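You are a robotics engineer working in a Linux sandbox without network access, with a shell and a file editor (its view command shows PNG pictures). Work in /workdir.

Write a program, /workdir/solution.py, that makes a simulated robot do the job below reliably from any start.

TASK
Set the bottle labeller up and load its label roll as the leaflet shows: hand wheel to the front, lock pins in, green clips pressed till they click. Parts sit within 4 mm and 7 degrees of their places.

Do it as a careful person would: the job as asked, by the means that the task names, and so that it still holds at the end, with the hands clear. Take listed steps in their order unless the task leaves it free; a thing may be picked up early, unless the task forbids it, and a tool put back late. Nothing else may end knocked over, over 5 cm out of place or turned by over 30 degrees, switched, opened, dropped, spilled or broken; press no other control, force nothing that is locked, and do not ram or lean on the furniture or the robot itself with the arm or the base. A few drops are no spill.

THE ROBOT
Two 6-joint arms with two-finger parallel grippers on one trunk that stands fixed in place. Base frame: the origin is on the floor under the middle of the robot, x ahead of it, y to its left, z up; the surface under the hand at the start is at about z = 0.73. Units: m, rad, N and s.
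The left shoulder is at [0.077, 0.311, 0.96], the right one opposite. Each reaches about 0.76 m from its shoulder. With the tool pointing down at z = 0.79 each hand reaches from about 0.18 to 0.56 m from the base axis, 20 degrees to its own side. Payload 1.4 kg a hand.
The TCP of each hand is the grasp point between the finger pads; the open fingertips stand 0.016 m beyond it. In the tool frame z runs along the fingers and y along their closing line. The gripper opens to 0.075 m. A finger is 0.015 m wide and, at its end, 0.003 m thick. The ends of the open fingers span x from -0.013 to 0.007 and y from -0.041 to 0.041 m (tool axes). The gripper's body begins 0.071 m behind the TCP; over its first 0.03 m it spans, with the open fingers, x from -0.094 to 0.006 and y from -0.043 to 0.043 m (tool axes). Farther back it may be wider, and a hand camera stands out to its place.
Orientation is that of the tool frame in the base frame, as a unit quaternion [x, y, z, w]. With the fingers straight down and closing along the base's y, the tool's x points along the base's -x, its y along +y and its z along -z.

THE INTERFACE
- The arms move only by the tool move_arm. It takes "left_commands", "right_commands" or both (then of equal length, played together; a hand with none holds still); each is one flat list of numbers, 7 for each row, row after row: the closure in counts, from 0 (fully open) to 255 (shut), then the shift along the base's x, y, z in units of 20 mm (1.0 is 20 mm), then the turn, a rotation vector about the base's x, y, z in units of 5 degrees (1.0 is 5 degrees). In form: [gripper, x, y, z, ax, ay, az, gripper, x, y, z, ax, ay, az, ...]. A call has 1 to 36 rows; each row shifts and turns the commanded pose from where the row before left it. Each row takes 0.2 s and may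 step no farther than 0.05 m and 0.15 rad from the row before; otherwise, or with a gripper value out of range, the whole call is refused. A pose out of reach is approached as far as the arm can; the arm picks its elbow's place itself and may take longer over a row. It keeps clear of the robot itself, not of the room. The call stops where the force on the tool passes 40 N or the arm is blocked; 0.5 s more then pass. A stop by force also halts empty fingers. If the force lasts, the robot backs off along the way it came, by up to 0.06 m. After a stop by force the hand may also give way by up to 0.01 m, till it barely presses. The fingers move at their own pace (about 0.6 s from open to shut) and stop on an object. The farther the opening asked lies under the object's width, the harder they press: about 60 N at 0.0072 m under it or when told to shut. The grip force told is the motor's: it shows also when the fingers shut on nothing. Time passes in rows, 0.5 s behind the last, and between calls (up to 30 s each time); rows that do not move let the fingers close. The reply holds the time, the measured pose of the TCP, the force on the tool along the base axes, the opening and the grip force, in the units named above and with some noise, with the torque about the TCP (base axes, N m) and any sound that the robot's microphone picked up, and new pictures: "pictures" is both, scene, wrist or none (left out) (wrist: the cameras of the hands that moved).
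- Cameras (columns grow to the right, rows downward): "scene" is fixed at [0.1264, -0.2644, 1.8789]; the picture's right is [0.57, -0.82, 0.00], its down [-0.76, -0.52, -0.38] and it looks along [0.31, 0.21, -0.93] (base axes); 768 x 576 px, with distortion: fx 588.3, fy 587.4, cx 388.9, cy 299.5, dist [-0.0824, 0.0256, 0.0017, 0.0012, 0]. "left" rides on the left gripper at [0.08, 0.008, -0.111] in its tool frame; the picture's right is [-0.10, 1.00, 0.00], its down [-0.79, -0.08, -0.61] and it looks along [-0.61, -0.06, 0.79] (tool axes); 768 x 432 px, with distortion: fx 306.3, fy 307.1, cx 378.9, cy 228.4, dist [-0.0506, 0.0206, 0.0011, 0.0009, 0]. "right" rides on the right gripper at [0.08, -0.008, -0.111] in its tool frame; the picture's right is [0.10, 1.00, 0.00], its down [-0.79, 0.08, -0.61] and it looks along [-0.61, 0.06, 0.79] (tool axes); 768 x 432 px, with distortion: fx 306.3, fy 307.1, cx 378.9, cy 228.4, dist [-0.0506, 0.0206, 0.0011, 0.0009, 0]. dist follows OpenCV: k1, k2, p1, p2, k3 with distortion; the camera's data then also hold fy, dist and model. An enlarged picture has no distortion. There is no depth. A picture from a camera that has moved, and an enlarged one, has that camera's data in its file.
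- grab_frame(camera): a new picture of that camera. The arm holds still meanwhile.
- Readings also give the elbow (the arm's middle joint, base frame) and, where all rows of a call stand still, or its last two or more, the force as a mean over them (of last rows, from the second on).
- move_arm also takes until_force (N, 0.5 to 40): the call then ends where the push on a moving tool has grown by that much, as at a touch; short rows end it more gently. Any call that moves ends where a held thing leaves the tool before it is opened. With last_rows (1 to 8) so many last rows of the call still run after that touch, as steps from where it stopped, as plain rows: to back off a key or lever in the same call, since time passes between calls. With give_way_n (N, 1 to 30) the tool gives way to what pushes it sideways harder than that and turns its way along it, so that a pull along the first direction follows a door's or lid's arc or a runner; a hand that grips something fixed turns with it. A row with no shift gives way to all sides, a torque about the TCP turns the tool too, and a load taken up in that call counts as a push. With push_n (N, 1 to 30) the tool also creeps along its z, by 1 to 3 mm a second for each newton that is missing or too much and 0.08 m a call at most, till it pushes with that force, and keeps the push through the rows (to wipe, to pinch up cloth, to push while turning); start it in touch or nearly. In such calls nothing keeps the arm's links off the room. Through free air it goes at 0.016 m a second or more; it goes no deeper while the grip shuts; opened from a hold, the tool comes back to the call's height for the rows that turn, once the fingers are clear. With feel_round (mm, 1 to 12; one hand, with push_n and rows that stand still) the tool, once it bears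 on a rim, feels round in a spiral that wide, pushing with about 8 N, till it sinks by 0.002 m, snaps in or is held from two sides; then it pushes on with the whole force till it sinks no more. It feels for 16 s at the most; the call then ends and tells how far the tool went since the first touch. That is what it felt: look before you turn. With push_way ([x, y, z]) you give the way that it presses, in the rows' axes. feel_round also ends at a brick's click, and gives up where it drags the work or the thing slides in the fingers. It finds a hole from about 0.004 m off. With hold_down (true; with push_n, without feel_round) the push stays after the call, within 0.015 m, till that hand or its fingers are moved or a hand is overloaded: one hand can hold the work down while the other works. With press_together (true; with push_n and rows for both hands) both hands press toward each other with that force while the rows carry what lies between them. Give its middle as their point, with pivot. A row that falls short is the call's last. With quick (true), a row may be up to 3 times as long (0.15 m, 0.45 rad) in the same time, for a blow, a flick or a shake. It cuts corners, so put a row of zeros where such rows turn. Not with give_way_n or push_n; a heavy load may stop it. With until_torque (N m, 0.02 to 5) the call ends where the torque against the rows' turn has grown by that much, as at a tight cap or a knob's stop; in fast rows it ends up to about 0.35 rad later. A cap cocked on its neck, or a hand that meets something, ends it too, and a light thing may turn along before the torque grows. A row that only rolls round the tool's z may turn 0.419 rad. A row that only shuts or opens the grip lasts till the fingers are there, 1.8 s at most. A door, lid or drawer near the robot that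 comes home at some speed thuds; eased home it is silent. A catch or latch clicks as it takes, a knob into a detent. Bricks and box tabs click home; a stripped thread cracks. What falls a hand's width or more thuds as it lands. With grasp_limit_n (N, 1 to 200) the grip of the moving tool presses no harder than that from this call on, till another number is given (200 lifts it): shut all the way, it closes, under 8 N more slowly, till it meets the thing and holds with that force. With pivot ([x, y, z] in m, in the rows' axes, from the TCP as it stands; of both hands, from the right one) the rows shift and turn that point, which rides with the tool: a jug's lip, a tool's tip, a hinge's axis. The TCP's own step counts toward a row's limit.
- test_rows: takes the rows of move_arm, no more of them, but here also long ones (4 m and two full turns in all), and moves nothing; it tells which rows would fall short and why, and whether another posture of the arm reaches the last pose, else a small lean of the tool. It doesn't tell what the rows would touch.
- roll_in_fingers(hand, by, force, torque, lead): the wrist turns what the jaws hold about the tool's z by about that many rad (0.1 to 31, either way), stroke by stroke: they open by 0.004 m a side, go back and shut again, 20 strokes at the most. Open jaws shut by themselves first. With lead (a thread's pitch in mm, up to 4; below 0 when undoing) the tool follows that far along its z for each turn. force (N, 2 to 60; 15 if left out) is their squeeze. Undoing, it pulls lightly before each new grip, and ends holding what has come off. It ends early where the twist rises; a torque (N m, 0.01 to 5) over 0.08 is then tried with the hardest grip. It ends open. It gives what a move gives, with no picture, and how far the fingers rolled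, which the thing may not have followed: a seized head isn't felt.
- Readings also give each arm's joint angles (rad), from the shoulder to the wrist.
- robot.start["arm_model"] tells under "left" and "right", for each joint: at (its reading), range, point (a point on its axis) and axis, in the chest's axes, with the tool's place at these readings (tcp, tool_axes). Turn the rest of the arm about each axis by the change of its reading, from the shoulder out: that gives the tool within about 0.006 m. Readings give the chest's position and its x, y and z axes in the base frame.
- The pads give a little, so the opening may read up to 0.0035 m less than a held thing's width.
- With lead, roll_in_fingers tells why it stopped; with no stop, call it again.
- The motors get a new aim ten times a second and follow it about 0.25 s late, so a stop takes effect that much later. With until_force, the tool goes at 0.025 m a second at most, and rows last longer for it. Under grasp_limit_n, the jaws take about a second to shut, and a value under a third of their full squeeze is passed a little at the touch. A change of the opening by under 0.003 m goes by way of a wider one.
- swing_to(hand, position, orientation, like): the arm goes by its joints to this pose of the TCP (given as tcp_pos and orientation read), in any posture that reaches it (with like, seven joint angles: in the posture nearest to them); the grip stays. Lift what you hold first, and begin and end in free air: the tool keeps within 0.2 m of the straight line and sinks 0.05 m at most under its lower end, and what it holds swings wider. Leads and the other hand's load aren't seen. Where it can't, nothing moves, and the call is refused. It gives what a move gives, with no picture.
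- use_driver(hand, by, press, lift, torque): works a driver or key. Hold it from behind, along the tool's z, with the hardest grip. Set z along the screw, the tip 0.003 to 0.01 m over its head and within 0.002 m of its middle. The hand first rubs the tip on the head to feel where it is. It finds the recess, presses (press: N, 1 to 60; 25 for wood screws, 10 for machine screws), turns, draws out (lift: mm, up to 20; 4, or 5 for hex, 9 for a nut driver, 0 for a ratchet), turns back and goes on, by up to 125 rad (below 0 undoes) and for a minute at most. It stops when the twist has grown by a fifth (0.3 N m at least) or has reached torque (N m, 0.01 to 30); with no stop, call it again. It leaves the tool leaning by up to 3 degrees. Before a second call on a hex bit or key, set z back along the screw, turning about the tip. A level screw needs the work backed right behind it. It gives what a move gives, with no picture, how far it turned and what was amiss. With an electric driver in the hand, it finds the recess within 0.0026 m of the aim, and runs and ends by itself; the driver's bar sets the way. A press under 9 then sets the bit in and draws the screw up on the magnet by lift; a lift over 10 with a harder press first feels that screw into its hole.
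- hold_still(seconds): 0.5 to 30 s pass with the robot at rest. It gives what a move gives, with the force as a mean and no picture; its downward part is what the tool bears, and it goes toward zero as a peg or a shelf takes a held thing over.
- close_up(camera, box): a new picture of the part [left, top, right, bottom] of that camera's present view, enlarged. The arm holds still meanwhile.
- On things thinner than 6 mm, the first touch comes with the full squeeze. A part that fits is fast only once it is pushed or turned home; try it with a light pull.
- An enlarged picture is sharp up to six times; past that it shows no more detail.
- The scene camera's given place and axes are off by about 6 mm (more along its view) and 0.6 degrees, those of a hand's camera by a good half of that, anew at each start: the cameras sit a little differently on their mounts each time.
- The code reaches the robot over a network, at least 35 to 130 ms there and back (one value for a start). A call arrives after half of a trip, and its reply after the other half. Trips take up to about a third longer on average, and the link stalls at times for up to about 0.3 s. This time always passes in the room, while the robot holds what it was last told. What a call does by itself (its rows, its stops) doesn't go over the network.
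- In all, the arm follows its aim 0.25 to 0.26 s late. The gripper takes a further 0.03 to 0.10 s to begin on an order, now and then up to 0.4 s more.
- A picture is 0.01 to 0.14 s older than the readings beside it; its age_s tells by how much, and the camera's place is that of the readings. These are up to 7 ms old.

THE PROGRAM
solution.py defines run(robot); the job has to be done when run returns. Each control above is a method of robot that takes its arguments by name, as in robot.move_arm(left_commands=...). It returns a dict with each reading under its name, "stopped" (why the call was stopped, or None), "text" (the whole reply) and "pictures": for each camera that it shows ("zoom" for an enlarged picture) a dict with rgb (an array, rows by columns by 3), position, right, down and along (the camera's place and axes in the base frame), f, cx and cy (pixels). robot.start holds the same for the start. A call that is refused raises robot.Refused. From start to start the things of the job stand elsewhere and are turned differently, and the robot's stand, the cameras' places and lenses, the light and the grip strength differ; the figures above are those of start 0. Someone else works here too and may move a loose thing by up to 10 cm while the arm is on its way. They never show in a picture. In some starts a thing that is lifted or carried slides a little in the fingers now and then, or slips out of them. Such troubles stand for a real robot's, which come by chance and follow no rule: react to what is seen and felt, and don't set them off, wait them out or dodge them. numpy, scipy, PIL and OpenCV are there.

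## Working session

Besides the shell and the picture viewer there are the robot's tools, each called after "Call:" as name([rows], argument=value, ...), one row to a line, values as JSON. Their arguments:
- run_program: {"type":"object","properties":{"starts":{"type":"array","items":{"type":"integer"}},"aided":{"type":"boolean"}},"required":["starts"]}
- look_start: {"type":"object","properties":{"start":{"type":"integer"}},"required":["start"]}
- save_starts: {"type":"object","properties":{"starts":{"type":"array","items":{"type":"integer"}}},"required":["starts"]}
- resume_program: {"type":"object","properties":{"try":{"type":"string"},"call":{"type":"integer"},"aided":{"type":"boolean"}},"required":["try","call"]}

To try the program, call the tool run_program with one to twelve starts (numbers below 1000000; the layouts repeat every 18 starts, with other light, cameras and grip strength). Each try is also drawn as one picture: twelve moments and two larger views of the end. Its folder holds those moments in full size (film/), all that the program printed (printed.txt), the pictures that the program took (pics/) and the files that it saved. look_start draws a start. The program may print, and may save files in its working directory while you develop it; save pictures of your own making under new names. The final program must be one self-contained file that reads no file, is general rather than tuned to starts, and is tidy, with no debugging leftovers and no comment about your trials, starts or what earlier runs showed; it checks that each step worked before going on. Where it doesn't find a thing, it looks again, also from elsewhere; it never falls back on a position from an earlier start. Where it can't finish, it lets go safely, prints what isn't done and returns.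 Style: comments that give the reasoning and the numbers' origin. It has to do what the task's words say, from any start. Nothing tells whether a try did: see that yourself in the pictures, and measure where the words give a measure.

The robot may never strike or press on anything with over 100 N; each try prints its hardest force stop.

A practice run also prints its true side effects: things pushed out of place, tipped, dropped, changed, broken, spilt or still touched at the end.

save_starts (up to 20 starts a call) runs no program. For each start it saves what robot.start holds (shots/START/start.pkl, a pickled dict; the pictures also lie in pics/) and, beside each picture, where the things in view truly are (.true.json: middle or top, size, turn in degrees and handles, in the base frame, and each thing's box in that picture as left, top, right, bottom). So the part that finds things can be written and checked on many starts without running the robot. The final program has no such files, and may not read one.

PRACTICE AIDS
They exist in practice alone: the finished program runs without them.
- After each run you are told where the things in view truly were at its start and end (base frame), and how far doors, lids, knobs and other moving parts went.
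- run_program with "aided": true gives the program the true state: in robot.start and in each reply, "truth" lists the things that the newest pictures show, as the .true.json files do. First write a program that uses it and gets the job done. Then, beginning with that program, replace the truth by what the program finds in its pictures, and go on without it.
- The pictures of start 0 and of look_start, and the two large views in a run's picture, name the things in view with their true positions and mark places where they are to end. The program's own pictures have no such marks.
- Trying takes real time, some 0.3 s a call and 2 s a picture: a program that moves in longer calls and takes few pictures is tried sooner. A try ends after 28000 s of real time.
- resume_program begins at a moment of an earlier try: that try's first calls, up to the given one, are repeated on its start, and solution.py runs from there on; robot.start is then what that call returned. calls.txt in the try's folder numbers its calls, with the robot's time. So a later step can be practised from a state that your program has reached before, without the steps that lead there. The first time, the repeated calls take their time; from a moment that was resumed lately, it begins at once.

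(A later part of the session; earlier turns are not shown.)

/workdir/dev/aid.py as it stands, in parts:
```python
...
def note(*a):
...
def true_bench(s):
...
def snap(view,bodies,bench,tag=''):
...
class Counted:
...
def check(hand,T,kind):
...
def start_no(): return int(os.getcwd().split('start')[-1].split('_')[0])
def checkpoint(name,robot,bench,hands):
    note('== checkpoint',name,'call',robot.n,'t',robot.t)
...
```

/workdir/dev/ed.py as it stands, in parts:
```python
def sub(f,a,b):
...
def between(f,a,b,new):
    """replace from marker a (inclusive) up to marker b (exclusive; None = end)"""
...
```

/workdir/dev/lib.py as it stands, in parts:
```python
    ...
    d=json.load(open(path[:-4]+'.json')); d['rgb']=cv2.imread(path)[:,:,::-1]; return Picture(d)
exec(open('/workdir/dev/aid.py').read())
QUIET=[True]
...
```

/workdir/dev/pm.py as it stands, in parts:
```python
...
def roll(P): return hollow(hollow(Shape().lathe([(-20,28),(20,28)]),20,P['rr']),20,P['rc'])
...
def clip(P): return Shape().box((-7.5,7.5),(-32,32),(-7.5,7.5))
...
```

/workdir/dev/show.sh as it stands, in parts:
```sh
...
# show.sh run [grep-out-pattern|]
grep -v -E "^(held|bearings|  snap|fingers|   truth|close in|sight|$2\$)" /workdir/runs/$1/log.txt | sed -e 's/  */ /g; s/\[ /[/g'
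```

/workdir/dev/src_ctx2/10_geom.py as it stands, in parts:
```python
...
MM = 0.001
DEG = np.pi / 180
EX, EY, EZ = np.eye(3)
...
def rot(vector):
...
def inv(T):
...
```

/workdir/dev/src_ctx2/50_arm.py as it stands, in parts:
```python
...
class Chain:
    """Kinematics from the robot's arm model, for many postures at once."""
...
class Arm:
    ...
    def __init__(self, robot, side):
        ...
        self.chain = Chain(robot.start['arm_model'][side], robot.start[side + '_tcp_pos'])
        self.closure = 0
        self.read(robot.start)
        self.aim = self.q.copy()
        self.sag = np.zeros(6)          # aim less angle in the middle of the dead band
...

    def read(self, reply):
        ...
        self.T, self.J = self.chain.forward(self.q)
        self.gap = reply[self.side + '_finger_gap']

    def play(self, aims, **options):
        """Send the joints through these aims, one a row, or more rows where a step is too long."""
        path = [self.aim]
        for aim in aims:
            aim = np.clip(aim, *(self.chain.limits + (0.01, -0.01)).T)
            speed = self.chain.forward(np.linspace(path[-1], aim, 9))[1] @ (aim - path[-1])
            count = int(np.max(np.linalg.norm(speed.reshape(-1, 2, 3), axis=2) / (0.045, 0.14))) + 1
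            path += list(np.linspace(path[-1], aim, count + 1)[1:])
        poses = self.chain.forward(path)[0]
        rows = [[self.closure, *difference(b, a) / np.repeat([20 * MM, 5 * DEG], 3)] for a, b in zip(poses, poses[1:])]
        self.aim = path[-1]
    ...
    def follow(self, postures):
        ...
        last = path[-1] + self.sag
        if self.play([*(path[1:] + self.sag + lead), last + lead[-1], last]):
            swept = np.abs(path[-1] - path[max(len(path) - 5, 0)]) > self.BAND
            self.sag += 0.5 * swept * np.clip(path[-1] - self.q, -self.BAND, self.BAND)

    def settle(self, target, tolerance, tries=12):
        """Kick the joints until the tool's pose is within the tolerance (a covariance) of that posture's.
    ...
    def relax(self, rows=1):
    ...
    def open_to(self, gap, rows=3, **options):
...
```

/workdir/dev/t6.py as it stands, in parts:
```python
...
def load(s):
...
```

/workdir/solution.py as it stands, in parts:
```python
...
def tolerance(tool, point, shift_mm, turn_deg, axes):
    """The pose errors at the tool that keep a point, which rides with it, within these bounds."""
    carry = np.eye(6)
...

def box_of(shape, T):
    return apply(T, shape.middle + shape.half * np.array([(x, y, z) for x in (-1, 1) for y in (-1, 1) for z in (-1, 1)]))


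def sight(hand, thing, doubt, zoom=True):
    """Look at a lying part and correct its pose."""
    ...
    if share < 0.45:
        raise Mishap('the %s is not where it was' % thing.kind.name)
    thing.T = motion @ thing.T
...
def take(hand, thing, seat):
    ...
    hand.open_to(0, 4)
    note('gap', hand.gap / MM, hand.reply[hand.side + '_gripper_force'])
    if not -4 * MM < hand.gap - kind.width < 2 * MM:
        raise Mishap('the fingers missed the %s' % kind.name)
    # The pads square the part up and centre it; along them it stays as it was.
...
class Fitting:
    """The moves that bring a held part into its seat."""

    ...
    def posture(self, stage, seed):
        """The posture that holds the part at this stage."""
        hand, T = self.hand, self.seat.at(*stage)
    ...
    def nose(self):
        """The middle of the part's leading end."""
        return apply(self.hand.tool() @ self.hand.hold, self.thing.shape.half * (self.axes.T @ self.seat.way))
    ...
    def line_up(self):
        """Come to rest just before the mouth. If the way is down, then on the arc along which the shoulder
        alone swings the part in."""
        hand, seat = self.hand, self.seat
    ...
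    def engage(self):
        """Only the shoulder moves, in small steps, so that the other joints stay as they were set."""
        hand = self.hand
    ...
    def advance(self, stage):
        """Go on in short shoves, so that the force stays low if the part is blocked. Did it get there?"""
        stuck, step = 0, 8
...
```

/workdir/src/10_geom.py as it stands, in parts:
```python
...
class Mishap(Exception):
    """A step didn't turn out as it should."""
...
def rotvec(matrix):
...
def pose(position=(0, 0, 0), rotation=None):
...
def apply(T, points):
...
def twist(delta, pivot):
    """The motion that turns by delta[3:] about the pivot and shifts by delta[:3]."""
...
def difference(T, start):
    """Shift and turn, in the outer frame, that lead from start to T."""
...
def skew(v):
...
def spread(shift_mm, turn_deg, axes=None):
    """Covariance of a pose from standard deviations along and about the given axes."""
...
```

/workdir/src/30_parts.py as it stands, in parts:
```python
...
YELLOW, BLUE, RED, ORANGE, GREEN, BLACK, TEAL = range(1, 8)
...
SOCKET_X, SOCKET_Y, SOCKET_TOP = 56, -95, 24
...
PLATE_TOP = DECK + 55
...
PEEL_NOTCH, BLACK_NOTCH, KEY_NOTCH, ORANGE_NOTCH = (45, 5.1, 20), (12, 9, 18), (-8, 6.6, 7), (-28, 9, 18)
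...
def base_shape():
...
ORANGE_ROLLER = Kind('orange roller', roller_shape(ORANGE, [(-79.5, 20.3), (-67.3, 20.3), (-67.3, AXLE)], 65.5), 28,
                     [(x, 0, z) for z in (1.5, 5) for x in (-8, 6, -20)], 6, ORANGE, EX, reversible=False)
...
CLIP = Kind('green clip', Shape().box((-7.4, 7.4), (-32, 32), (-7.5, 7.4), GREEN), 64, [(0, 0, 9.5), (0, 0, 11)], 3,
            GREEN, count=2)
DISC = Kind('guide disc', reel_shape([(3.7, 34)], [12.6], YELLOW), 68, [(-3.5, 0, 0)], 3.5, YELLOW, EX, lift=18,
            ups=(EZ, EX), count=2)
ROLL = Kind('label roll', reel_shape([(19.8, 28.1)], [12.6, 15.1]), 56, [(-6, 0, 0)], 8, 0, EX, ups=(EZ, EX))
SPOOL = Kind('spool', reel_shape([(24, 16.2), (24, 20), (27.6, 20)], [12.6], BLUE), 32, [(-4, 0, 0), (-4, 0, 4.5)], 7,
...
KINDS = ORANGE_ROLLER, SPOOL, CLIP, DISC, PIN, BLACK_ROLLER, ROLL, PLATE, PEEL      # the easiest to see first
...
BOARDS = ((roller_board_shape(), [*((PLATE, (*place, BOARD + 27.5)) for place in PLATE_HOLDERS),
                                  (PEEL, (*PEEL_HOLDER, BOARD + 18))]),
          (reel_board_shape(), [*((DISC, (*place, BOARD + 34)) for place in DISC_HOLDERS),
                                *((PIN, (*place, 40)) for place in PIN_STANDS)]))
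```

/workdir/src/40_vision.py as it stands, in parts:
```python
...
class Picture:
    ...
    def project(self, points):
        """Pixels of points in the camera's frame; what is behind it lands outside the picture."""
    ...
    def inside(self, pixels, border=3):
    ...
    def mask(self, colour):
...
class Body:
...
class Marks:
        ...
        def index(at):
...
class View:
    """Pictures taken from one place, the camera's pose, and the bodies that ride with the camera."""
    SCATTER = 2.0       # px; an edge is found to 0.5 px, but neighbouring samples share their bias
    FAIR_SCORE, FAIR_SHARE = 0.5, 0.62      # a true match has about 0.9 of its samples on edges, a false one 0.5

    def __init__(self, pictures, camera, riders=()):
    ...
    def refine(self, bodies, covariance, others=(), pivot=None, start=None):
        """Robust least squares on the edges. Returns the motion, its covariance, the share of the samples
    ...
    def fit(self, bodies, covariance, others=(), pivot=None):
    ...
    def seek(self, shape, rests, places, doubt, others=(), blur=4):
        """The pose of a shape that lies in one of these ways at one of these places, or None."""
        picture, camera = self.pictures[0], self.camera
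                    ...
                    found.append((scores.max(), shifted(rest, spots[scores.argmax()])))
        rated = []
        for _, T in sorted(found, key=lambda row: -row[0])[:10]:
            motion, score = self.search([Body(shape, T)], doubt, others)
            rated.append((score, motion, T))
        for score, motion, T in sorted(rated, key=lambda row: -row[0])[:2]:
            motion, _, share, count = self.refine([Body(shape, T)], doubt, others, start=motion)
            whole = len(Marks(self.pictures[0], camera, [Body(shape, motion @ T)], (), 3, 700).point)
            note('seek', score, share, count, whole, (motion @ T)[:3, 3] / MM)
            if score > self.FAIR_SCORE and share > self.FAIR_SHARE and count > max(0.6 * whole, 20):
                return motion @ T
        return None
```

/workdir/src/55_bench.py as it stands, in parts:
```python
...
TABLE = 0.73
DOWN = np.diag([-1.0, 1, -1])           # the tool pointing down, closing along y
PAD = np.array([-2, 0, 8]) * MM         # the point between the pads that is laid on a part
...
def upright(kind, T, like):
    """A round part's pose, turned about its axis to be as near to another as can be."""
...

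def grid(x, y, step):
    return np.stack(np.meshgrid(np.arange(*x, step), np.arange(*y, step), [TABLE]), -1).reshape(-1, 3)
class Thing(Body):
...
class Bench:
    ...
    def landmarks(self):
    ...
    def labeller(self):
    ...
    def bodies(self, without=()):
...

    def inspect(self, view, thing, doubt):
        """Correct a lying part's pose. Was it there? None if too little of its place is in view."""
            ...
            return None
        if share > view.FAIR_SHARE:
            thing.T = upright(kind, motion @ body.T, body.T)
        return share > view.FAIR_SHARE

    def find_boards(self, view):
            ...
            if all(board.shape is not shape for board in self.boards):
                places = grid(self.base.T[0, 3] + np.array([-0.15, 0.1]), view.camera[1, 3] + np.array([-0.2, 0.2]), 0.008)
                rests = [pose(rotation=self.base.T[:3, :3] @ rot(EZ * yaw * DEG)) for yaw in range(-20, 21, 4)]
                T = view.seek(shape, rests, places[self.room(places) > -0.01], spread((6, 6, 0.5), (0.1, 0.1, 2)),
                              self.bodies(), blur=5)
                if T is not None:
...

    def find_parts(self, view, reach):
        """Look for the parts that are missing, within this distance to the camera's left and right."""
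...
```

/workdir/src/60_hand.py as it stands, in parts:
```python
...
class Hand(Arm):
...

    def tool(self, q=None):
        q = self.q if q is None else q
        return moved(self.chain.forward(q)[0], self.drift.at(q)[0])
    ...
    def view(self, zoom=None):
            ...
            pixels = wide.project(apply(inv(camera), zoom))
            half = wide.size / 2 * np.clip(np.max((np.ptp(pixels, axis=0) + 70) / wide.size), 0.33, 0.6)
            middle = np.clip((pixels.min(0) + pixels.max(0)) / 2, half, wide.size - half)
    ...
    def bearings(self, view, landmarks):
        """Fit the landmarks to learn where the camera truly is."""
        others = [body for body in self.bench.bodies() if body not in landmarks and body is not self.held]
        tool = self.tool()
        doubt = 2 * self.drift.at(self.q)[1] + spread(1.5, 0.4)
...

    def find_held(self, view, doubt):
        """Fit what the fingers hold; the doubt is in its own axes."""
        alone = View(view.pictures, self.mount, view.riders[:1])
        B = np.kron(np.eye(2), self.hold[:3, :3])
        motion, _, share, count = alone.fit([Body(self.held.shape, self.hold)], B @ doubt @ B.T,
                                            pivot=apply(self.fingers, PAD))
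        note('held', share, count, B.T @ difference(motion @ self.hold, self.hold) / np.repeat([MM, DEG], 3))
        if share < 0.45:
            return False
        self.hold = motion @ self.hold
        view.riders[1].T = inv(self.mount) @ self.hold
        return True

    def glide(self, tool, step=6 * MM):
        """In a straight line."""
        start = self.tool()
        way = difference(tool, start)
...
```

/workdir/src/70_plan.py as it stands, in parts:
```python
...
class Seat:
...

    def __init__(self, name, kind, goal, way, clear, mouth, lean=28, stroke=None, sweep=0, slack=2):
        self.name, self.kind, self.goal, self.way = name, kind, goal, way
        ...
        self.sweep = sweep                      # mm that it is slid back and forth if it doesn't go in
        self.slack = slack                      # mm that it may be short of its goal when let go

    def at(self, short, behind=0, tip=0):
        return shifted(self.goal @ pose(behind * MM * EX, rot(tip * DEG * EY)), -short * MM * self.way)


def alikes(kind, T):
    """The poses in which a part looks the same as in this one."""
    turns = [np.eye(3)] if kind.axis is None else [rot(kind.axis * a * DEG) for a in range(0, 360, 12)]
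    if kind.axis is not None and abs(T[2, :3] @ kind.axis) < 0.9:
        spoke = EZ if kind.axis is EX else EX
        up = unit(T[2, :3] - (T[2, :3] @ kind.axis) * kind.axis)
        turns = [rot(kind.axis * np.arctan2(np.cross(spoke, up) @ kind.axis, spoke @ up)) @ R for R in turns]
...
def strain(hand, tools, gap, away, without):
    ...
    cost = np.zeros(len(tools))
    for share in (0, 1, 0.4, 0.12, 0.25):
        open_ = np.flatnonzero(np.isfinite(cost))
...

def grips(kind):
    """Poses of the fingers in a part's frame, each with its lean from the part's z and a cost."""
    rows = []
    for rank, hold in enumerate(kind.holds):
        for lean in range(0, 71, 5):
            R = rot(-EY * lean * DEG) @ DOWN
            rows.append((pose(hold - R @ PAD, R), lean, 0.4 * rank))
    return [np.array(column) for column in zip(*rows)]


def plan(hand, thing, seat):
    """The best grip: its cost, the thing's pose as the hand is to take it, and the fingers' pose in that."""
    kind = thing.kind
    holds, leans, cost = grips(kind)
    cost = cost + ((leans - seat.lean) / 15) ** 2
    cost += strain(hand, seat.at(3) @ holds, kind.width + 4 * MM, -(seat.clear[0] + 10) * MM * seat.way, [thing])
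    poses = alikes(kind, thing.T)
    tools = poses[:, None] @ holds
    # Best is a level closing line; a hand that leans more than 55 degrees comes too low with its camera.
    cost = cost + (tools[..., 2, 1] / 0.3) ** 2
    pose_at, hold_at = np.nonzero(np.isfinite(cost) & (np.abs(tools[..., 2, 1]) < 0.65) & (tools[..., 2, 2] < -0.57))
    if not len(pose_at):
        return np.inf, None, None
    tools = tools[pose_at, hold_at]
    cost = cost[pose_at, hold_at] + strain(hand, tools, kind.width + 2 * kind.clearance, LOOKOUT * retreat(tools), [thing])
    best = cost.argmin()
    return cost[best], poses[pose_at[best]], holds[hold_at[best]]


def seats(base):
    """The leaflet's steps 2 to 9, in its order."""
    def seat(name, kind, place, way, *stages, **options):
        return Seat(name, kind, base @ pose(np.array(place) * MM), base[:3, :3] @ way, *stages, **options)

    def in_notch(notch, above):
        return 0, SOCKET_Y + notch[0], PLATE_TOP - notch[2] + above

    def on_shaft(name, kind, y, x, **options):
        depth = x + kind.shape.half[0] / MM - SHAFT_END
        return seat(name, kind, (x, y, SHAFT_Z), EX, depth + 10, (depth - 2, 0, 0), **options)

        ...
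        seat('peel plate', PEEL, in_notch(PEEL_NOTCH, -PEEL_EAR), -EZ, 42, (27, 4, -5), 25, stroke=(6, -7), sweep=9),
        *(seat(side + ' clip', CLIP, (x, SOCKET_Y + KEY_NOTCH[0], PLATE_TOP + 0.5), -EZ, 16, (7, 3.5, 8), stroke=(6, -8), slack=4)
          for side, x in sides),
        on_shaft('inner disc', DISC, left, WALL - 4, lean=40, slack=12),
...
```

View /workdir/pics/t.png

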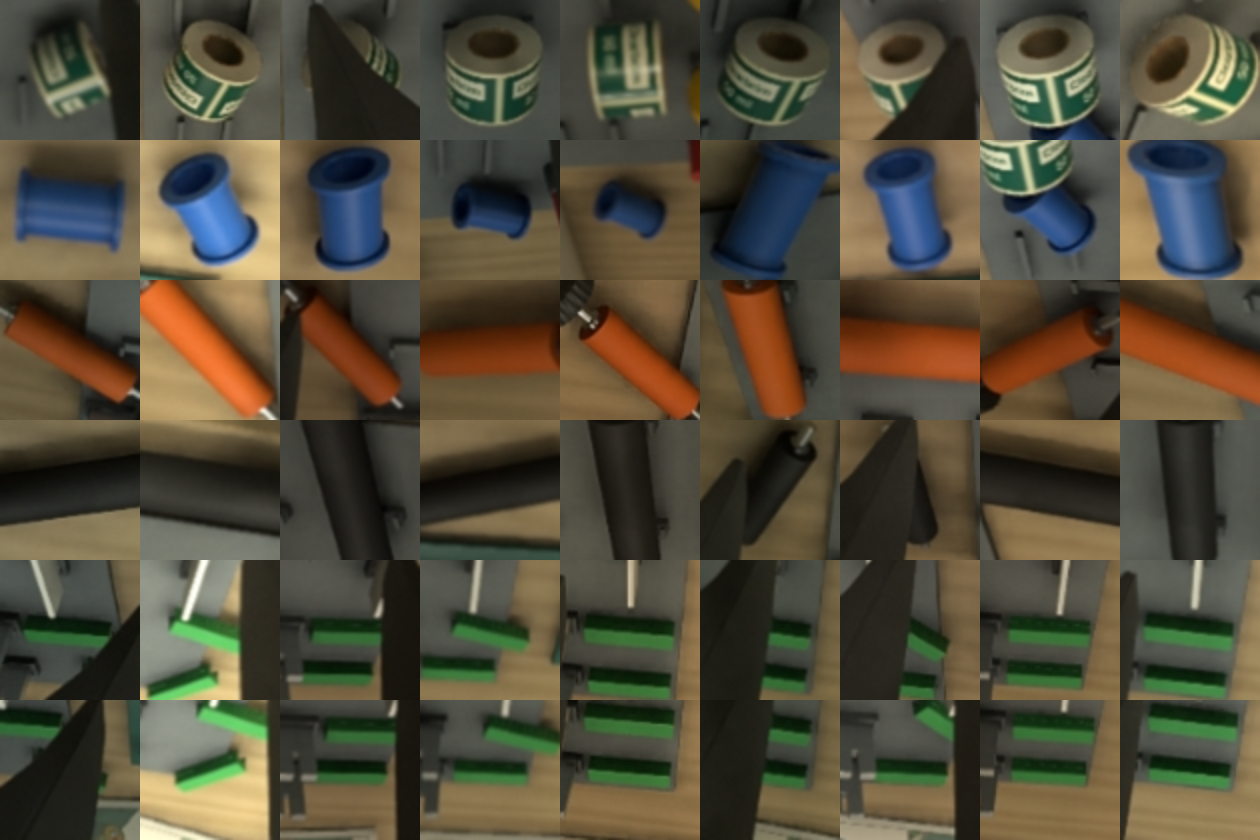

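```bash
cd /workdir; PYTHONPATH=dev python3 - <<'E'
from ed import *
sub('src/40_vision.py',"""    FAIR_SCORE, FAIR_SHARE = 0.5, 0.62      # a true match has about 0.9 of its samples on edges, a false one 0.5
""","""    FAIR_SHARE = 0.62   # a true match has about 0.9 of its samples on edges, a false one up to 0.5
""")
s=open('src/40_vision.py').read()
s=s[:s.index("        rated = []\n")].replace('''"""The pose of a shape that lies in one of these ways at one of these places, or None."""''','''"""The likeliest poses, with their scores, of a shape that lies in one of these ways and places."""''')+'''        rated = []
        for _, T in sorted(found, key=lambda row: -row[0])[:12]:
            motion, score = self.search([Body(shape, T)], doubt, others)
            rated.append((score, motion @ T))
        return sorted(rated, key=lambda row: -row[0])

    def locate(self, shape, rests, places, doubt, others=(), blur=4):
        """The pose of a large thing, most of which has to be in view; or None."""
        for _, T in self.seek(shape, rests, places, doubt, others, blur)[:2]:
            motion, _, share, count = self.refine([Body(shape, T)], doubt, others)
            note('locate', _, share, count, (motion @ T)[:3, 3] / MM) if 0 else note('locate', share, count, (motion @ T)[:3, 3] / MM)
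            if share > self.FAIR_SHARE and count > 250:
                return motion @ T
        return None


'''
s=s.replace("""note('locate', _, share, count, (motion @ T)[:3, 3] / MM) if 0 else ""","")
open('src/40_vision.py','w').write(s)
sub('src/55_bench.py',"T = view.seek(shape, rests, places[self.room(places) > -0.01], spread((6, 6, 0.5), (0.1, 0.1, 2)),\n                              self.bodies(), blur=5)","T = view.locate(shape, rests, places, spread((6, 6, 0.5), (0.1, 0.1, 2)), self.bodies(), blur=5)")
sub('src/55_bench.py',"view.camera[1, 3] + np.array([-0.2, 0.2]), 0.008)","view.camera[1, 3] + np.array([-0.25, 0.25]), 0.008)")
between('src/55_bench.py',"    def find_parts(","\n\n\n","""    def candidates(self, view, kind):
        \"\"\"Where in the view a part of this kind may lie, the likeliest poses first.\"\"\"
        picture, eye = view.pictures[0], view.camera[:3, 3]
        places = self.floor(grid(self.base.T[0, 3] + np.array([-0.25, 0.2]), eye[1] + np.array([-0.24, 0.24]), 0.005))
        pixels = picture.project(apply(inv(view.camera), places + min(kind.shape.half) * EZ))
        likely = picture.inside(pixels)
        if kind.colour:
            tinted = cv2.dilate(picture.mask(kind.colour).astype(np.uint8), np.ones((15, 15)))
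            likely[likely] = tinted[tuple(pixels[likely, ::-1].astype(int).T)]
        if not likely.any():
            return []
        # The right colour inside the outline adds about 0.2 to a score.
        least = 0.75 if kind.shape.edges[:, 12].any() else 0.62
        chosen = []
        for score, T in view.seek(kind.shape, kind.rests(), places[likely], spread(4, (3, 3, 5)), self.bodies()):
            note('  candidate', kind.name, score, T[:3, 3] / MM)
            if score > least and all(np.linalg.norm(difference(T, other) * Chain.LEVER) > 0.03 for other in chosen):
                chosen.append(T)
        return chosen[:3]""")
sub('src/30_parts.py',"56, [(-6, 0, 0)], 8, 0, EX","56, [(-6, 0, 0)], 8, TEAL, EX")
# ---- hand
sub('src/60_hand.py',"0.33, 0.6)","0.2, 0.6)")
sub('src/60_hand.py',"""        others = [body for body in self.bench.bodies() if body not in landmarks and body is not self.held]
""","""        others = self.bench.bodies([*landmarks, self.held])
""")
sub('src/60_hand.py',"""    def tool(self, q=None):
""","""    def play(self, aims, **options):
        done = super().play(aims, **options)
        if self.held and self.gap < max(self.held.kind.width - 8 * MM, 1.5 * MM):
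            thing, self.held = self.held, None
            self.bench.things.remove(thing)
            raise Mishap('the %s slipped out of the fingers' % thing.kind.name)
        return done

    def tool(self, q=None):
""")
sub('src/60_hand.py',"        if share < 0.45:\n            return False\n        self.hold","        if share < 0.52:\n            return False\n        self.hold")
sub('src/60_hand.py',"""    def glide(self""","""    def find_parts(self, view):
        \"\"\"Look for the parts that are missing, and check each find in an enlarged picture.\"\"\"
        for kind in self.bench.missing():
            for T in self.bench.candidates(view, kind):
                thing = Thing(kind, T)
                if self.bench.inspect(self.view(box_of(kind.shape, T)), thing, spread(4, 3), least=0.7):
                    note('FOUND', kind.name, thing.T[:3, 3] / MM)
                    self.bench.things.append(thing)
                    break

    def glide(self""")
sub('src/55_bench.py',"def inspect(self, view, thing, doubt):","def inspect(self, view, thing, doubt, least=View.FAIR_SHARE):")
sub('src/55_bench.py',"""        if share > view.FAIR_SHARE:
            thing.T = upright(kind, motion @ body.T, body.T)
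        return share > view.FAIR_SHARE""","""        if share > least:
            thing.T = upright(kind, motion @ body.T, body.T)
        return bool(share > least)""")
sub('src/55_bench.py',"def grid(x","""def box_of(shape, T):
    return apply(T, shape.middle + shape.half * np.array([(x, y, z) for x in (-1, 1) for y in (-1, 1) for z in (-1, 1)]))


def grid(x""")
sub('src/50_arm.py',"""        self.gap = reply[self.side + '_finger_gap']
""","""        self.gap = reply[self.side + '_finger_gap']
        self.snaps += 'snap' in str(reply.get('heard'))
""")
sub('src/50_arm.py',"        self.closure = 0\n","        self.closure = 0\n        self.snaps = 0                  # how many the microphone has picked up\n")
sub('src/50_arm.py',"""        if self.play([*(path[1:] + self.sag + lead), last + lead[-1], last]):
            swept = np.abs(path[-1] - path[max(len(path) - 5, 0)]) > self.BAND
            self.sag += 0.5 * swept * np.clip(path[-1] - self.q, -self.BAND, self.BAND)
""","""        if not self.play([*(path[1:] + self.sag + lead), last + lead[-1], last]):
            raise Mishap('the %s arm was stopped on its way' % self.side)
        swept = np.abs(path[-1] - path[max(len(path) - 5, 0)]) > self.BAND
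        self.sag += 0.5 * swept * np.clip(path[-1] - self.q, -self.BAND, self.BAND)
""")
# ---- plan
between('src/70_plan.py',"def grips(kind):","def seats(base):",'''def grips(kind):
    """Poses of the fingers in a part's frame, each with its lean from the part's z and a cost."""
    rows = []
    for facing in (0, np.pi) if kind is ORANGE_ROLLER else (0,):
        for rank, hold in enumerate(kind.holds):
            for lean in range(0, 71, 5):
                R = rot(EZ * facing) @ rot(-EY * lean * DEG) @ DOWN
                rows.append((pose(hold - R @ PAD, R), lean, 0.4 * rank))
    return [np.array(column) for column in zip(*rows)]


def seat_costs(hand, thing, seat):
    """For each grip, the cost of bringing the part into the seat with it."""
    holds, leans, cost = grips(thing.kind)
    gap = thing.kind.width + 4 * MM
    return (cost + ((leans - seat.lean) / 15) ** 2 + 0.5 * strain(hand, seat.at(3) @ holds, gap, 0, [thing])
            + strain(hand, seat.at(*seat.mouth) @ holds, gap, -(seat.clear[0] - seat.mouth[0] + 10) * MM * seat.way, [thing]))


def plan(hand, thing, costs, T=None):
    """The best grip: its cost, the thing's pose as the hand is to take it, and the fingers' pose in that."""
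    kind = thing.kind
    holds, poses = grips(kind)[0], alikes(kind, thing.T if T is None else T)
    tools = poses[:, None] @ holds
    # Best is a level closing line; a hand that leans more than 55 degrees comes too low with its camera.
    cost = costs + (tools[..., 2, 1] / 0.3) ** 2
    pose_at, hold_at = np.nonzero(np.isfinite(cost) & (np.abs(tools[..., 2, 1]) < 0.65) & (tools[..., 2, 2] < -0.57))
    if not len(pose_at):
        return np.inf, None, None
    tools = tools[pose_at, hold_at]
    cost = cost[pose_at, hold_at] + strain(hand, tools, kind.width + 2 * kind.clearance, LOOKOUT * retreat(tools), [thing])
    best = cost.argmin()
    return cost[best], poses[pose_at[best]], holds[hold_at[best]]


def resting_place(kind, T):
    """A seat that is only a place to lay a part down."""
    return Seat('place for the ' + kind.name, kind, T, -EZ, kind.lift / MM + 12, (kind.lift / MM - 6, 0, 0), 15,
                slack=9, final=False)


''')
sub('src/70_plan.py',"sweep=0, slack=2):","sweep=0, slack=2, final=True):")
sub('src/70_plan.py',"""        self.slack = slack                      # mm that it may be short of its goal when let go
""","""        self.slack = slack                      # mm that it may be short of its goal when let go
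        self.final = final                      # it is in the labeller
""")
sub('src/70_plan.py',"for share in (0, 1, 0.4, 0.12, 0.25):","for share in (0, 1, 0.4, 0.12, 0.25) if np.any(away) else (0,):")
sub('src/70_plan.py',"""(x, SOCKET_Y + KEY_NOTCH[0], PLATE_TOP + 0.5), -EZ, 16, (7, 3.5, 8), stroke=(6, -8), slack=4)
""","""(x, SOCKET_Y + KEY_NOTCH[0], PLATE_TOP + 1.5), -EZ, 17,
               (6, 3 * np.sign(x), 6 * np.sign(x)), stroke=(6, -5 * np.sign(x)), sweep=5, slack=2.5)
""")
E
cat > src/80_work.py <<'E'
# ---------------------------------------------------------------------------------------------
# Taking a part and fitting it
# ---------------------------------------------------------------------------------------------

def tolerance(tool, point, shift_mm, turn_deg, axes):
    """The pose errors at the tool that keep a point, which rides with it, within these bounds."""
    carry = np.eye(6)
    carry[:3, 3:] = skew(point - tool[:3, 3])
    return carry @ spread(shift_mm, turn_deg, axes) @ carry.T


def sight(hand, thing, doubt, neighbours=False):
    """Look at a lying part and correct its pose. What is no longer there is struck off and looked for."""
    bench = hand.bench
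    view = hand.view(box_of(thing.shape, thing.T))
    hand.find_fingers(view)
    if hand.bearings(view, bench.landmarks()):
        bench.follow_boards(view)
    else:
        doubt = doubt + hand.drift.at(hand.q)[1]
    there = bench.inspect(view, thing, doubt)
    snap(view, [thing], bench)
    if not there:
        bench.things.remove(thing)
    for other in list(bench.things) if neighbours else ():
        if other is not thing and not other.fitted and np.linalg.norm(other.T[:3, 3] - thing.T[:3, 3]) < 0.12:
            if bench.inspect(view, other, spread(3, 2), least=0.5) is False:
                bench.things.remove(other)
                hand.find_parts(view, [other.kind])
    if not there:
        hand.find_parts(view, [thing.kind])
        raise Mishap('the %s is not where it was' % thing.kind.name)


def take(hand, thing, seat):
    """Pick the part up with a grip that suits the seat."""
    kind, costs = thing.kind, seat_costs(hand, thing, seat)

    def choose():
        cost, T, grip = plan(hand, thing, costs)
        if not np.isfinite(cost):
            raise Mishap('the %s lies so that it can\'t be taken for its place' % kind.name)
        note('plan', cost, np.arctan2(grip[0, 2], -grip[2, 2]) / DEG)
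        thing.T = T
        return grip

    def over(height):
        tool = thing.T @ grip @ inv(hand.fingers)
        return shifted(tool, height * retreat(tool))

    def close_in(height, bounds):
        hand.glide(over(height))
        done = hand.settle(hand.posture(over(height), hand.q)[0],
                           tolerance(over(height), apply(over(height), PAD), bounds, 1, thing.T[:3, :3]))
        note('close in', done, difference(hand.tool(), over(height)) / np.repeat([MM, DEG], 3))

    grip = choose()
    hand.closure = 255 * max(1 - (kind.width + 2 * kind.clearance) / hand.SPAN, 0)
    hand.travel(hand.posture(over(LOOKOUT))[0])
    sight(hand, thing, spread(6, 4), neighbours=True)
    grip = choose()
    for _ in range(2):
        hand.travel(hand.posture(over(HOVER))[0])
        grip, before = grip, thing.T
        sight(hand, thing, spread(2.5, 2))
        if np.linalg.norm(difference(hand.tool(), over(HOVER)) * Chain.LEVER) < 0.02:
            break
    close_in(HOVER, (3, 1.2, 6))
    close_in(0, (1.8, 1.2, 1.2))
    hold = inv(hand.tool()) @ thing.T
    hand.open_to(0, 4)
    note('gap', hand.gap / MM, hand.reply[hand.side + '_gripper_force'])
    if not -4 * MM < hand.gap - kind.width < 2 * MM:
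        hand.open_to(kind.width + 2 * kind.clearance)
        raise Mishap('the fingers missed the %s' % kind.name)
    # The pads square the part up and centre it; along them it stays as it was.
    slip = difference(inv(hand.fingers) @ hold @ grip, np.eye(4)) * (1, 0, 1, 0, 1, 0)
    hand.held, hand.hold, hand.grip = thing, hand.fingers @ twist(slip, np.zeros(3)) @ inv(grip), grip
    hand.unladen = hand.sag.copy()
    hand.glide(shifted(hand.tool(), kind.lift * EZ))
    hand.glide(shifted(hand.tool(), 35 * MM * retreat(hand.tool())))
    view = hand.view(box_of(thing.shape, hand.tool() @ hand.hold))
    hand.find_held(view, spread(2, (3, 1.5, 3)))
    snap(view, [thing.at(view.camera @ inv(hand.mount) @ hand.hold)], hand.bench)


class Fitting:
    """The moves that bring a held part into its seat."""

    def __init__(self, hand, seat):
        self.hand, self.seat, self.thing = hand, seat, hand.held
        self.axes = seat.goal[:3, :3]
        self.downward = abs(seat.way[2]) > 0.9
        self.snaps = hand.snaps

    def posture(self, stage, seed):
        """The posture that holds the part at this stage."""
        hand, T = self.hand, self.seat.at(*stage)
        T = upright(self.thing.kind, T, T @ hand.grip @ inv(hand.fingers) @ hand.hold)
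        return hand.posture(T @ inv(hand.hold), seed)[0]

    def nose(self):
        """The middle of the part's leading end."""
        return apply(self.hand.tool() @ self.hand.hold, self.thing.shape.half * (self.axes.T @ self.seat.way))

    def offset(self):
        """From the goal to the part, in the goal's axes."""
        T = self.hand.tool() @ self.hand.hold
        return np.kron(np.eye(2), self.axes.T) @ difference(T, upright(self.thing.kind, self.seat.goal, T))

    def short(self):
        return -self.offset()[:3] @ self.axes.T @ self.seat.way / MM

    def report(self, what):
        note(what, self.offset() / np.repeat([MM, DEG], 3))

    def look(self, doubt):
        """At the held part, and at what it is to go to."""
        hand, thing, bench = self.hand, self.thing, self.hand.bench
        view = hand.view(np.vstack([box_of(thing.shape, T) for T in (hand.tool() @ hand.hold, self.seat.at(*self.seat.mouth))]))
        hand.find_held(view, doubt)
        hand.bearings(view, bench.labeller() if self.seat.final else bench.landmarks())
        snap(view, [thing.at(view.camera @ inv(hand.mount) @ hand.hold)], hand.bench)
        check(hand, hand.tool() @ hand.hold, thing.kind)

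    def line_up(self):
        """Come to rest just before the mouth. If the way is down, then on the arc along which the shoulder
        alone swings the part in."""
        hand, seat = self.hand, self.seat
        for turn in range(4):
            self.look(spread(2.5, 3) if turn == 0 else spread(0.7, 0.7))
            if self.downward:
                swing = np.eye(6)[1] / -hand.J[2, 1]
                bounds = tolerance(hand.tool(), self.nose(), (0.7, 0.8, 0.8), (1, 1.5, 0.45), self.axes)
                bounds += np.outer(hand.J @ swing, hand.J @ swing) * (2 * MM) ** 2
                target = self.posture(seat.mouth, hand.q) - 5 * MM * swing
            else:
                bounds = tolerance(hand.tool(), self.nose(), (2.5, 1.2, 1.2), (3, 1.2, 1), self.axes)
                target = self.posture((seat.mouth[0] + 5, 0, 0), hand.q)
            miss = hand.J @ (target - hand.q)
            self.report('line up')
            if miss @ np.linalg.solve(bounds, miss) < (2 if seat.final else 12):
                break
            hand.settle(target, bounds)

    def engage(self):
        """Only the shoulder moves, in small steps, so that the other joints stay as they were set."""
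        hand = self.hand
        aim = hand.q + hand.sag
        aim[1] += hand.BAND[1]
        for _ in range(10):
            if self.short() < self.seat.mouth[0] - 2.5 or (aim - hand.q - hand.sag)[1] > hand.BAND[1] + 0.025:
                break
            aim[1] += 0.007
            hand.play([aim])
        self.report('engaged')

    def shove(self, stage, force, rows=4, drag=np.zeros(3)):
        hand = self.hand
        end = self.posture(stage, hand.q)
        rows = max(int(np.linalg.norm(hand.J[:3] @ (end - hand.q)) / (3 * MM)), rows)
        hand.shove(np.linspace(hand.q, end, rows), force * self.seat.way + drag, self.nose())
        self.report('shoved %.0f %.0f %.0f %.1f' % (*stage, force))

    def advance(self, stage):
        """Go on in short shoves, so that the force stays low if the part is blocked. Did it get there?"""
        stuck, step = 0, 8
        for _ in range(12):
            before = self.short()
            if before < stage[0] + 1 or stuck == 2:
                break
            self.shove((max(before - step, stage[0]), *stage[1:]), 1.5 + 1.5 * stuck)
            stuck = stuck + 1 if before - self.short() < 2 else 0
            step = 8 if stuck or self.downward else 25
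        return self.short() < stage[0] + self.seat.slack

    def slide(self, behind, tip):
        """Sideways under a light push, so that the part drops in where it can. Friction holds the soft wrist
        back by 5 mm for each newton, so what is missing is made up for by more drag."""
        level, drag = self.short(), np.zeros(3)
        side = np.sign(behind * MM - self.offset()[0])
        for _ in range(3):
            self.shove((max(level - 2, 0), behind, tip), 0.5, 8, drag)
            miss = (np.array([behind, 0, 0]) - self.offset()[:3] / MM) * (1, 1, 0)
            if side * miss[0] < 2 or self.short() < level - 2.5:
                break
            drag += self.axes @ miss / 5

    def push(self):
        seat = self.seat
        _, behind, tip = seat.mouth
        if seat.stroke:
            self.advance((seat.stroke[0], behind, tip))
            self.slide(seat.stroke[1], tip)
        for side in (-1, 1, 0):
            if self.advance((0, 0, 0)) or not seat.sweep * side:
                break
            self.slide(seat.sweep * side, 0)
        if seat.final and self.short() < seat.slack + 1.5:
            # The links give by 2 mm before the readings show it, so push on a little. A clip snaps at about 4 N.
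            for force in (4, 7) if seat.kind is CLIP else (2,):
                if self.hand.snaps == self.snaps:
                    self.shove((max(self.short() - 3, -2), 0, 0), force)
        self.hand.relax()

    def seated(self):
        self.look(spread(1.5, 3))
        self.report('seen')
        aside = np.linalg.norm(np.cross(self.offset()[:3] / MM, self.axes.T @ self.seat.way))
        return aside < (4.5 if self.seat.final else 10) and self.short() < self.seat.slack + 1.5

    def withdraw(self):
        self.hand.glide(shifted(self.hand.tool(), min(self.short() - self.seat.clear[0], 0) * MM * self.seat.way))

    def release(self):
        hand, thing = self.hand, self.thing
        thing.T, hand.held = hand.tool() @ hand.hold, None
        hand.sag = hand.unladen
        hand.closure = 255 * max(1 - (thing.kind.width + 6 * MM) / hand.SPAN, 0)
        hand.relax(3)
        hand.glide(shifted(hand.tool(), 40 * MM * retreat(hand.tool())))

    def run(self):
        hand, seat, thing = self.hand, self.seat, self.thing
        hand.travel(self.posture((seat.clear[0] + 15, *seat.clear[1:]), None))
        self.look(spread(3.5, 3))
        for _ in range(5):
            hand.glide(hand.tool(self.posture(seat.clear, hand.q)))
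            self.line_up()
            if self.downward:
                self.engage()
            self.push()
            if self.seated():
                break
            self.withdraw()
        else:
            raise Mishap('the %s does not go in' % thing.kind.name)
        self.release()
        thing.T, thing.fitted = seat.goal, seat.final
        sight(hand, thing, spread(3, 3))
        note('FINAL', seat.name, difference(thing.T, upright(thing.kind, seat.goal, thing.T)) / np.repeat([MM, DEG], 3))
        if seat.kind is CLIP and seat.final and hand.snaps == self.snaps:
            press(hand, thing)
        if seat.final:
            thing.fitted = seat.holds(thing)
            if not thing.fitted:
                raise Mishap('the %s did not stay in its place' % thing.kind.name)
            thing.T = seat.goal


def press(hand, thing):
    """Press a part home from above with the shut fingertips, till it snaps."""
    axes, snaps = hand.bench.base.T[:3, :3], hand.snaps
    R = axes @ rot(-EY * 25 * DEG) @ DOWN
    tip = apply(hand.fingers, (6 * MM, 0, 16 * MM))
    top = apply(thing.T, (0, 0, thing.shape.middle[2] + thing.shape.half[2]))

    def over(height):
        return pose(top + height * EZ - R @ tip, R)

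    hand.closure = 255
    hand.glide(over(22 * MM))
    hand.bearings(hand.view(box_of(thing.shape, thing.T)), hand.bench.labeller())
    hand.glide(over(5 * MM))
    hand.settle(hand.posture(over(5 * MM), hand.q)[0], tolerance(over(0), top, (1.2, 3, 2), 3, axes))
    for force in (1.5, 4, 8, 14):
        hand.shove(np.linspace(hand.q, hand.posture(over(-1 * MM), hand.q)[0], 4), -force * EZ, top, shake=0)
        note('press', force, hand.reply[hand.side + '_force'], (apply(hand.tool(), tip) - top) / MM)
        if hand.snaps > snaps:
            break
    hand.play(np.linspace(hand.aim, hand.q + hand.sag, 4))
    hand.glide(over(30 * MM))
    sight(hand, thing, spread(2.5, 3))
    note('PRESSED', hand.snaps > snaps, thing.T[:3, 3] / MM)


E
cat > src/90_job.py <<'E'
# ---------------------------------------------------------------------------------------------
# The job
# ---------------------------------------------------------------------------------------------

class Job:
    # Places to look at the table from: x, y toward the hand's own side, and the lean in degrees. The
    # first is also where a hand waits. The later ones see behind what hides things from the first two.
    LOOKOUTS = (0.27, 0.4, 19), (0.27, 0.14, 19), (0.3, 0.28, 3), (0.42, 0.42, 12), (0.4, 0.16, 15), (0.3, 0.58, 15)
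    TRIES = 8       # for each step

    def __init__(self, robot):
        self.bench = Bench()
        self.hands = [Hand(robot, side, self.bench) for side in ('right', 'left')]
        self.busy = None        # the hand that is not at its waiting place

    def go(self, hand, lookout):
        x, y, lean = lookout
        hand.travel(hand.posture(pose((x, y if hand.side == 'left' else -y, TABLE + 0.23), rot(-EY * lean * DEG) @ DOWN))[0])

    def use(self, hand):
        """Only one hand works at a time."""
        if self.busy not in (None, hand):
            self.go(self.busy, self.LOOKOUTS[0])
        self.busy = hand

    def views(self, hands):
        """From one lookout after the other."""
        for lookouts in (self.LOOKOUTS[:2], self.LOOKOUTS[2:]):
            for hand in hands:
                self.use(hand)
                hand.closure = 0
                for lookout in lookouts:
                    self.go(hand, lookout)
                    yield hand, hand.view()

    def find_labeller(self):
        """Each hand's camera is off by some degrees. The labeller stands level on the table, at the place
        for which those errors are the likeliest."""
        shape, sightings = base_shape(), []
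        rests = [pose(rotation=rot(EZ * yaw * DEG)) for yaw in range(-24, 25, 6)]
        for hand, view in self.views(self.hands):
            seen = view.locate(shape, rests, grid((0.35, 0.7), (-0.3, 0.3), 0.012), spread((12, 12, 20), 4), blur=7)
            if seen is not None:
                sightings.append((hand, hand.q, hand.T, inv(seen) @ hand.T))
            if len(sightings) >= 4:
                break
        if len(sightings) < 2:
            raise Mishap('the labeller was not found')

        def base(place):
            return pose((*place[:2], TABLE), rot(EZ * place[2]))

        def errors(place):
            return np.concatenate([np.linalg.solve(np.linalg.cholesky(hand.drift.at(q)[1]), difference(base(place) @ tool, read))
                                   for hand, q, read, tool in sightings])

        self.bench.base = Body(shape, base(least_squares(errors, (0.5, 0, 0)).x))
        note('BASE', self.bench.base.T[:3, 3] / MM, rotvec(self.bench.base.T[:3, :3]) / DEG)
        for hand, q, read, tool in sightings:
            hand.drift.add(q, difference(self.bench.base.T @ tool, read), spread(1.5, 0.3))

    def search(self, kinds):
        """Look round until the boards and all parts of these kinds are found."""
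        bench = self.bench
        for hand, view in self.views(sorted(self.hands, key=lambda hand: hand is not self.busy)):
            if hand.bearings(view, bench.landmarks()):
                bench.find_boards(view)
                hand.find_parts(view, kinds)
            if len(bench.boards) == len(BOARDS) and not set(kinds) & set(bench.missing()):
                break

    def loose(self, kind):
        return [thing for thing in self.bench.things if thing.kind is kind and not thing.fitted]

    def choose(self, seat):
        """The hand and the part for which the step is the easiest; None if there is no way."""
        ways = []
        for hand in self.hands:
            for thing in self.loose(seat.kind):
                # The hand looks and reaches in from the front, so the part in front goes first.
                cost = plan(hand, thing, seat_costs(hand, thing, seat))[0] + 20 * thing.T[0, 3]
                ways.append((cost + 0.5 * (hand is not self.busy), hand, thing))
        note('choose', [round(way[0], 1) for way in ways])
        cost, hand, thing = min(ways, key=lambda way: way[0])
        return (hand, thing) if np.isfinite(cost) else None

    def shift(self, seat):
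        """No grip suits both the part's place and its seat: lay it down turned, in front of the labeller."""
        bench, ways = self.bench, []
        for thing in self.loose(seat.kind):
            finals = [seat_costs(hand, thing, seat) for hand in self.hands]
            for y in (-0.1, 0.1, 0):
                spot = bench.floor([apply(bench.base.T, (-0.15, y, 0))])[0]
                for T in (shifted(rest, spot) for rest in thing.kind.rests()[::2]):
                    if bench.room(box_of(thing.shape, T) * (1, 1, 0) + (TABLE + 0.02) * EZ, [thing]).min() < 0.01:
                        continue
                    later = min(plan(hand, thing, costs, T)[0] for hand, costs in zip(self.hands, finals))
                    if np.isfinite(later):
                        place = resting_place(thing.kind, T)
                        ways += [(later + plan(hand, thing, seat_costs(hand, thing, place))[0], hand, thing, place)
                                 for hand in self.hands]
        note('shift', sorted(round(way[0], 1) for way in ways)[:5])
        if not any(np.isfinite(way[0]) for way in ways):
            raise Mishap('the %s lies so that no hand can take it' % seat.kind.name)
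        return min(ways, key=lambda way: way[0])[1:]

    def recover(self, hand):
        """Get clear of whatever the hand is at, and lay back what it holds."""
        if hand.held:
            Fitting(hand, resting_place(hand.held.kind, hand.held.T)).run()
        else:
            hand.glide(shifted(hand.tool(), 30 * MM * retreat(hand.tool())))

    def fill(self, seat):
        for _ in range(self.TRIES):
            try:
                if not self.loose(seat.kind):
                    self.search([seat.kind])
                if not self.loose(seat.kind):
                    raise Mishap('the %s was not found' % seat.kind.name)
                choice = self.choose(seat)
                hand, thing, place = (*choice, seat) if choice else self.shift(seat)
                self.use(hand)
                take(hand, thing, place)
                checkpoint('t_' + seat.name, self)
                Fitting(hand, place).run()
                if place is seat:
                    return True
            except Mishap as mishap:
                print('%s: %s' % (seat.name, mishap))
                note('MISHAP', seat.name, mishap)
                checkpoint('m_' + seat.name, self)
                self.recover(self.busy)
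        return False

    def run(self):
        for hand in self.hands:
            self.go(hand, self.LOOKOUTS[0])
        self.find_labeller()
        self.search(KINDS)
        checkpoint('survey', self)
        self.assemble(0)

    def assemble(self, first):
        for seat in seats(self.bench.base.T)[first:]:
            if not self.fill(seat):
                print('Not done: the %s and what follows it.' % seat.name)
                break
            checkpoint('p_' + seat.name, self)
        self.use(None)


def run(robot):
    Job(robot).run()
E
PYTHONPATH=dev python3 - <<'E'
from ed import *
sub('src/80_work.py',"        grip, before = grip, thing.T\n","")
between('src/60_hand.py',"    def find_held(","    def find_parts(",'''    def find_held(self, view, doubt):
        """Fit what the fingers hold; the doubt is in its own axes. Failing that, it may have slid far."""
        alone = View(view.pictures, self.mount, view.riders[:1])
        B = np.kron(np.eye(2), self.hold[:3, :3])
        for covariance in (B @ doubt @ B.T, spread((7, 1.5, 7), (3, 15, 3))):
            motion, _, share, count = alone.fit([Body(self.held.shape, self.hold)], covariance, pivot=apply(self.fingers, PAD))
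            note('held', share, count, B.T @ difference(motion @ self.hold, self.hold) / np.repeat([MM, DEG], 3))
            if share > view.FAIR_SHARE:
                break
        if share < 0.5:
            snap(view, [self.held.at(view.camera @ inv(self.mount) @ self.hold)], self.bench)
            raise Mishap('the %s is not seen in the fingers' % self.held.kind.name)
        self.hold = motion @ self.hold
        view.riders[1].T = inv(self.mount) @ self.hold

''')
sub('src/60_hand.py',"""    def find_parts(self, view):
        \"\"\"Look for the parts that are missing, and check each find in an enlarged picture.\"\"\"
        for kind in self.bench.missing():
            for T in self.bench.candidates(view, kind):""","""    def find_parts(self, view, kinds):
        \"\"\"Look for the missing parts of these kinds, and check each find in an enlarged picture.\"\"\"
        for kind in self.bench.missing():
            for T in self.bench.candidates(view, kind) if kind in kinds else ():""")
sub('src/70_plan.py',"""-short * MM * self.way)
""","""-short * MM * self.way)

    def holds(self, thing):
        \"\"\"Is the part within 3.5 mm and 6 degrees of its place? The inner disc may wait for the roll.\"\"\"
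        offset = difference(thing.T, upright(self.kind, self.goal, thing.T))
        if self.kind is DISC:
            offset[:3] -= np.clip(offset[:3] @ self.way, -self.slack * MM, 0) * self.way
        return bool(np.linalg.norm(offset[:3]) < 3.5 * MM and np.linalg.norm(offset[3:]) < 6 * DEG)
""")
s=open('dev/aid.py').read()
s=s[:s.index("def checkpoint(")]+'''class Pk(pickle.Pickler):
    def persistent_id(s,o):
        if isinstance(o,Counted): return ('robot',0)
        if isinstance(o,Kind): return ('kind',KINDS.index(o))
        if isinstance(o,Shape):
            L=[k.shape for k in KINDS]+[b[0] for b in BOARDS]
            return ('shape',[i for i,x in enumerate(L) if x is o][0]) if any(x is o for x in L) else ('base',0)
        if isinstance(o,type) and o.__name__ in ('Job','Hand','Bench','Body','Thing','Chain','Drift'): return ('class',o.__name__)
        if isinstance(o,dict) and 'text' in o: return ('reply',0)
def checkpoint(name,job):
    robot=job.hands[0].robot; name=name.replace(' ','_'); note('== checkpoint',name,'call',robot.n,'t',robot.t)
    Pk(open(f'cp_{robot.n}.pkl','wb')).dump(job)
def restore(run,n,robot):
    robot=Counted(robot,n)
    class U(pickle.Unpickler):
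        def persistent_load(s,p):
            k,i=p
            return {'robot':lambda:robot,'kind':lambda:KINDS[i],'shape':lambda:([k.shape for k in KINDS]+[b[0] for b in BOARDS])[i],'base':base_shape,'class':lambda:globals()[i],'reply':lambda:robot.start}[k]()
    return U(open(f'/workdir/runs/{run}/cp_{n}.pkl','rb')).load()
def guarded(f):
    def g(robot):
        try: f(robot)
        except Exception:
            import traceback; note(traceback.format_exc()); print('CRASH')
    return g
'''
open('dev/aid.py','w').write(s)
E
cat > dev/full.py <<'E'
@guarded
def run(robot):
    Job(Counted(robot)).run()
E
./build.sh dev/aid.py dev/full.py
cat > dev/t1.py <<'E'
from lib import *
class R: pass
for s in map(int,sys.argv[1:]):
    r=R(); r.start=pickle.load(open(f'../shots/{s}/start.pkl','rb')); j=Job(Counted(r) if hasattr(r,'Refused') else r); tb=true_bench(s); b=j.bench; b.base,b.boards,b.things=tb.base,tb.boards,tb.things
    out=[]; t=time.time()
    for k,seat in enumerate(seats(b.base.T)):
        c=j.choose(seat)
        if not c:
            t0=time.time(); h,th,pl=j.shift(seat); out.append('[shift %s %s %.0f %.0fs]'%(h.side,pl.goal[:3,3],np.degrees(rotvec(pl.goal[:3,:3])[2]),time.time()-t0)); th.T=pl.goal; c=j.choose(seat)
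        h,th=c; j.busy=h
        c,T,G=plan(h,th,seat_costs(h,th,seat))
        out.append('%s:%s'%(h.side[0]+seat.name.split()[-1][:2],'%.1f/%d'%(c,round(np.degrees(np.arctan2(G[0,2],-G[2,2]))))))
        th.T=seat.goal; th.fitted=True
    print(s,' '.join(out),'%.0fs'%(time.time()-t),flush=True)
E
cd dev; (python3 t1.py 0 1 2 3 4 5 6 7 8 > /tmp/o1 2>&1 & python3 t1.py 9 10 11 12 13 14 15 16 17 > /tmp/o2 2>&1; wait); cat /tmp/o1 /tmp/o2
```

```text
Still running in the background as job /tmp/bash_jobs.1000/9fdbe662791b (pid 4119).
```

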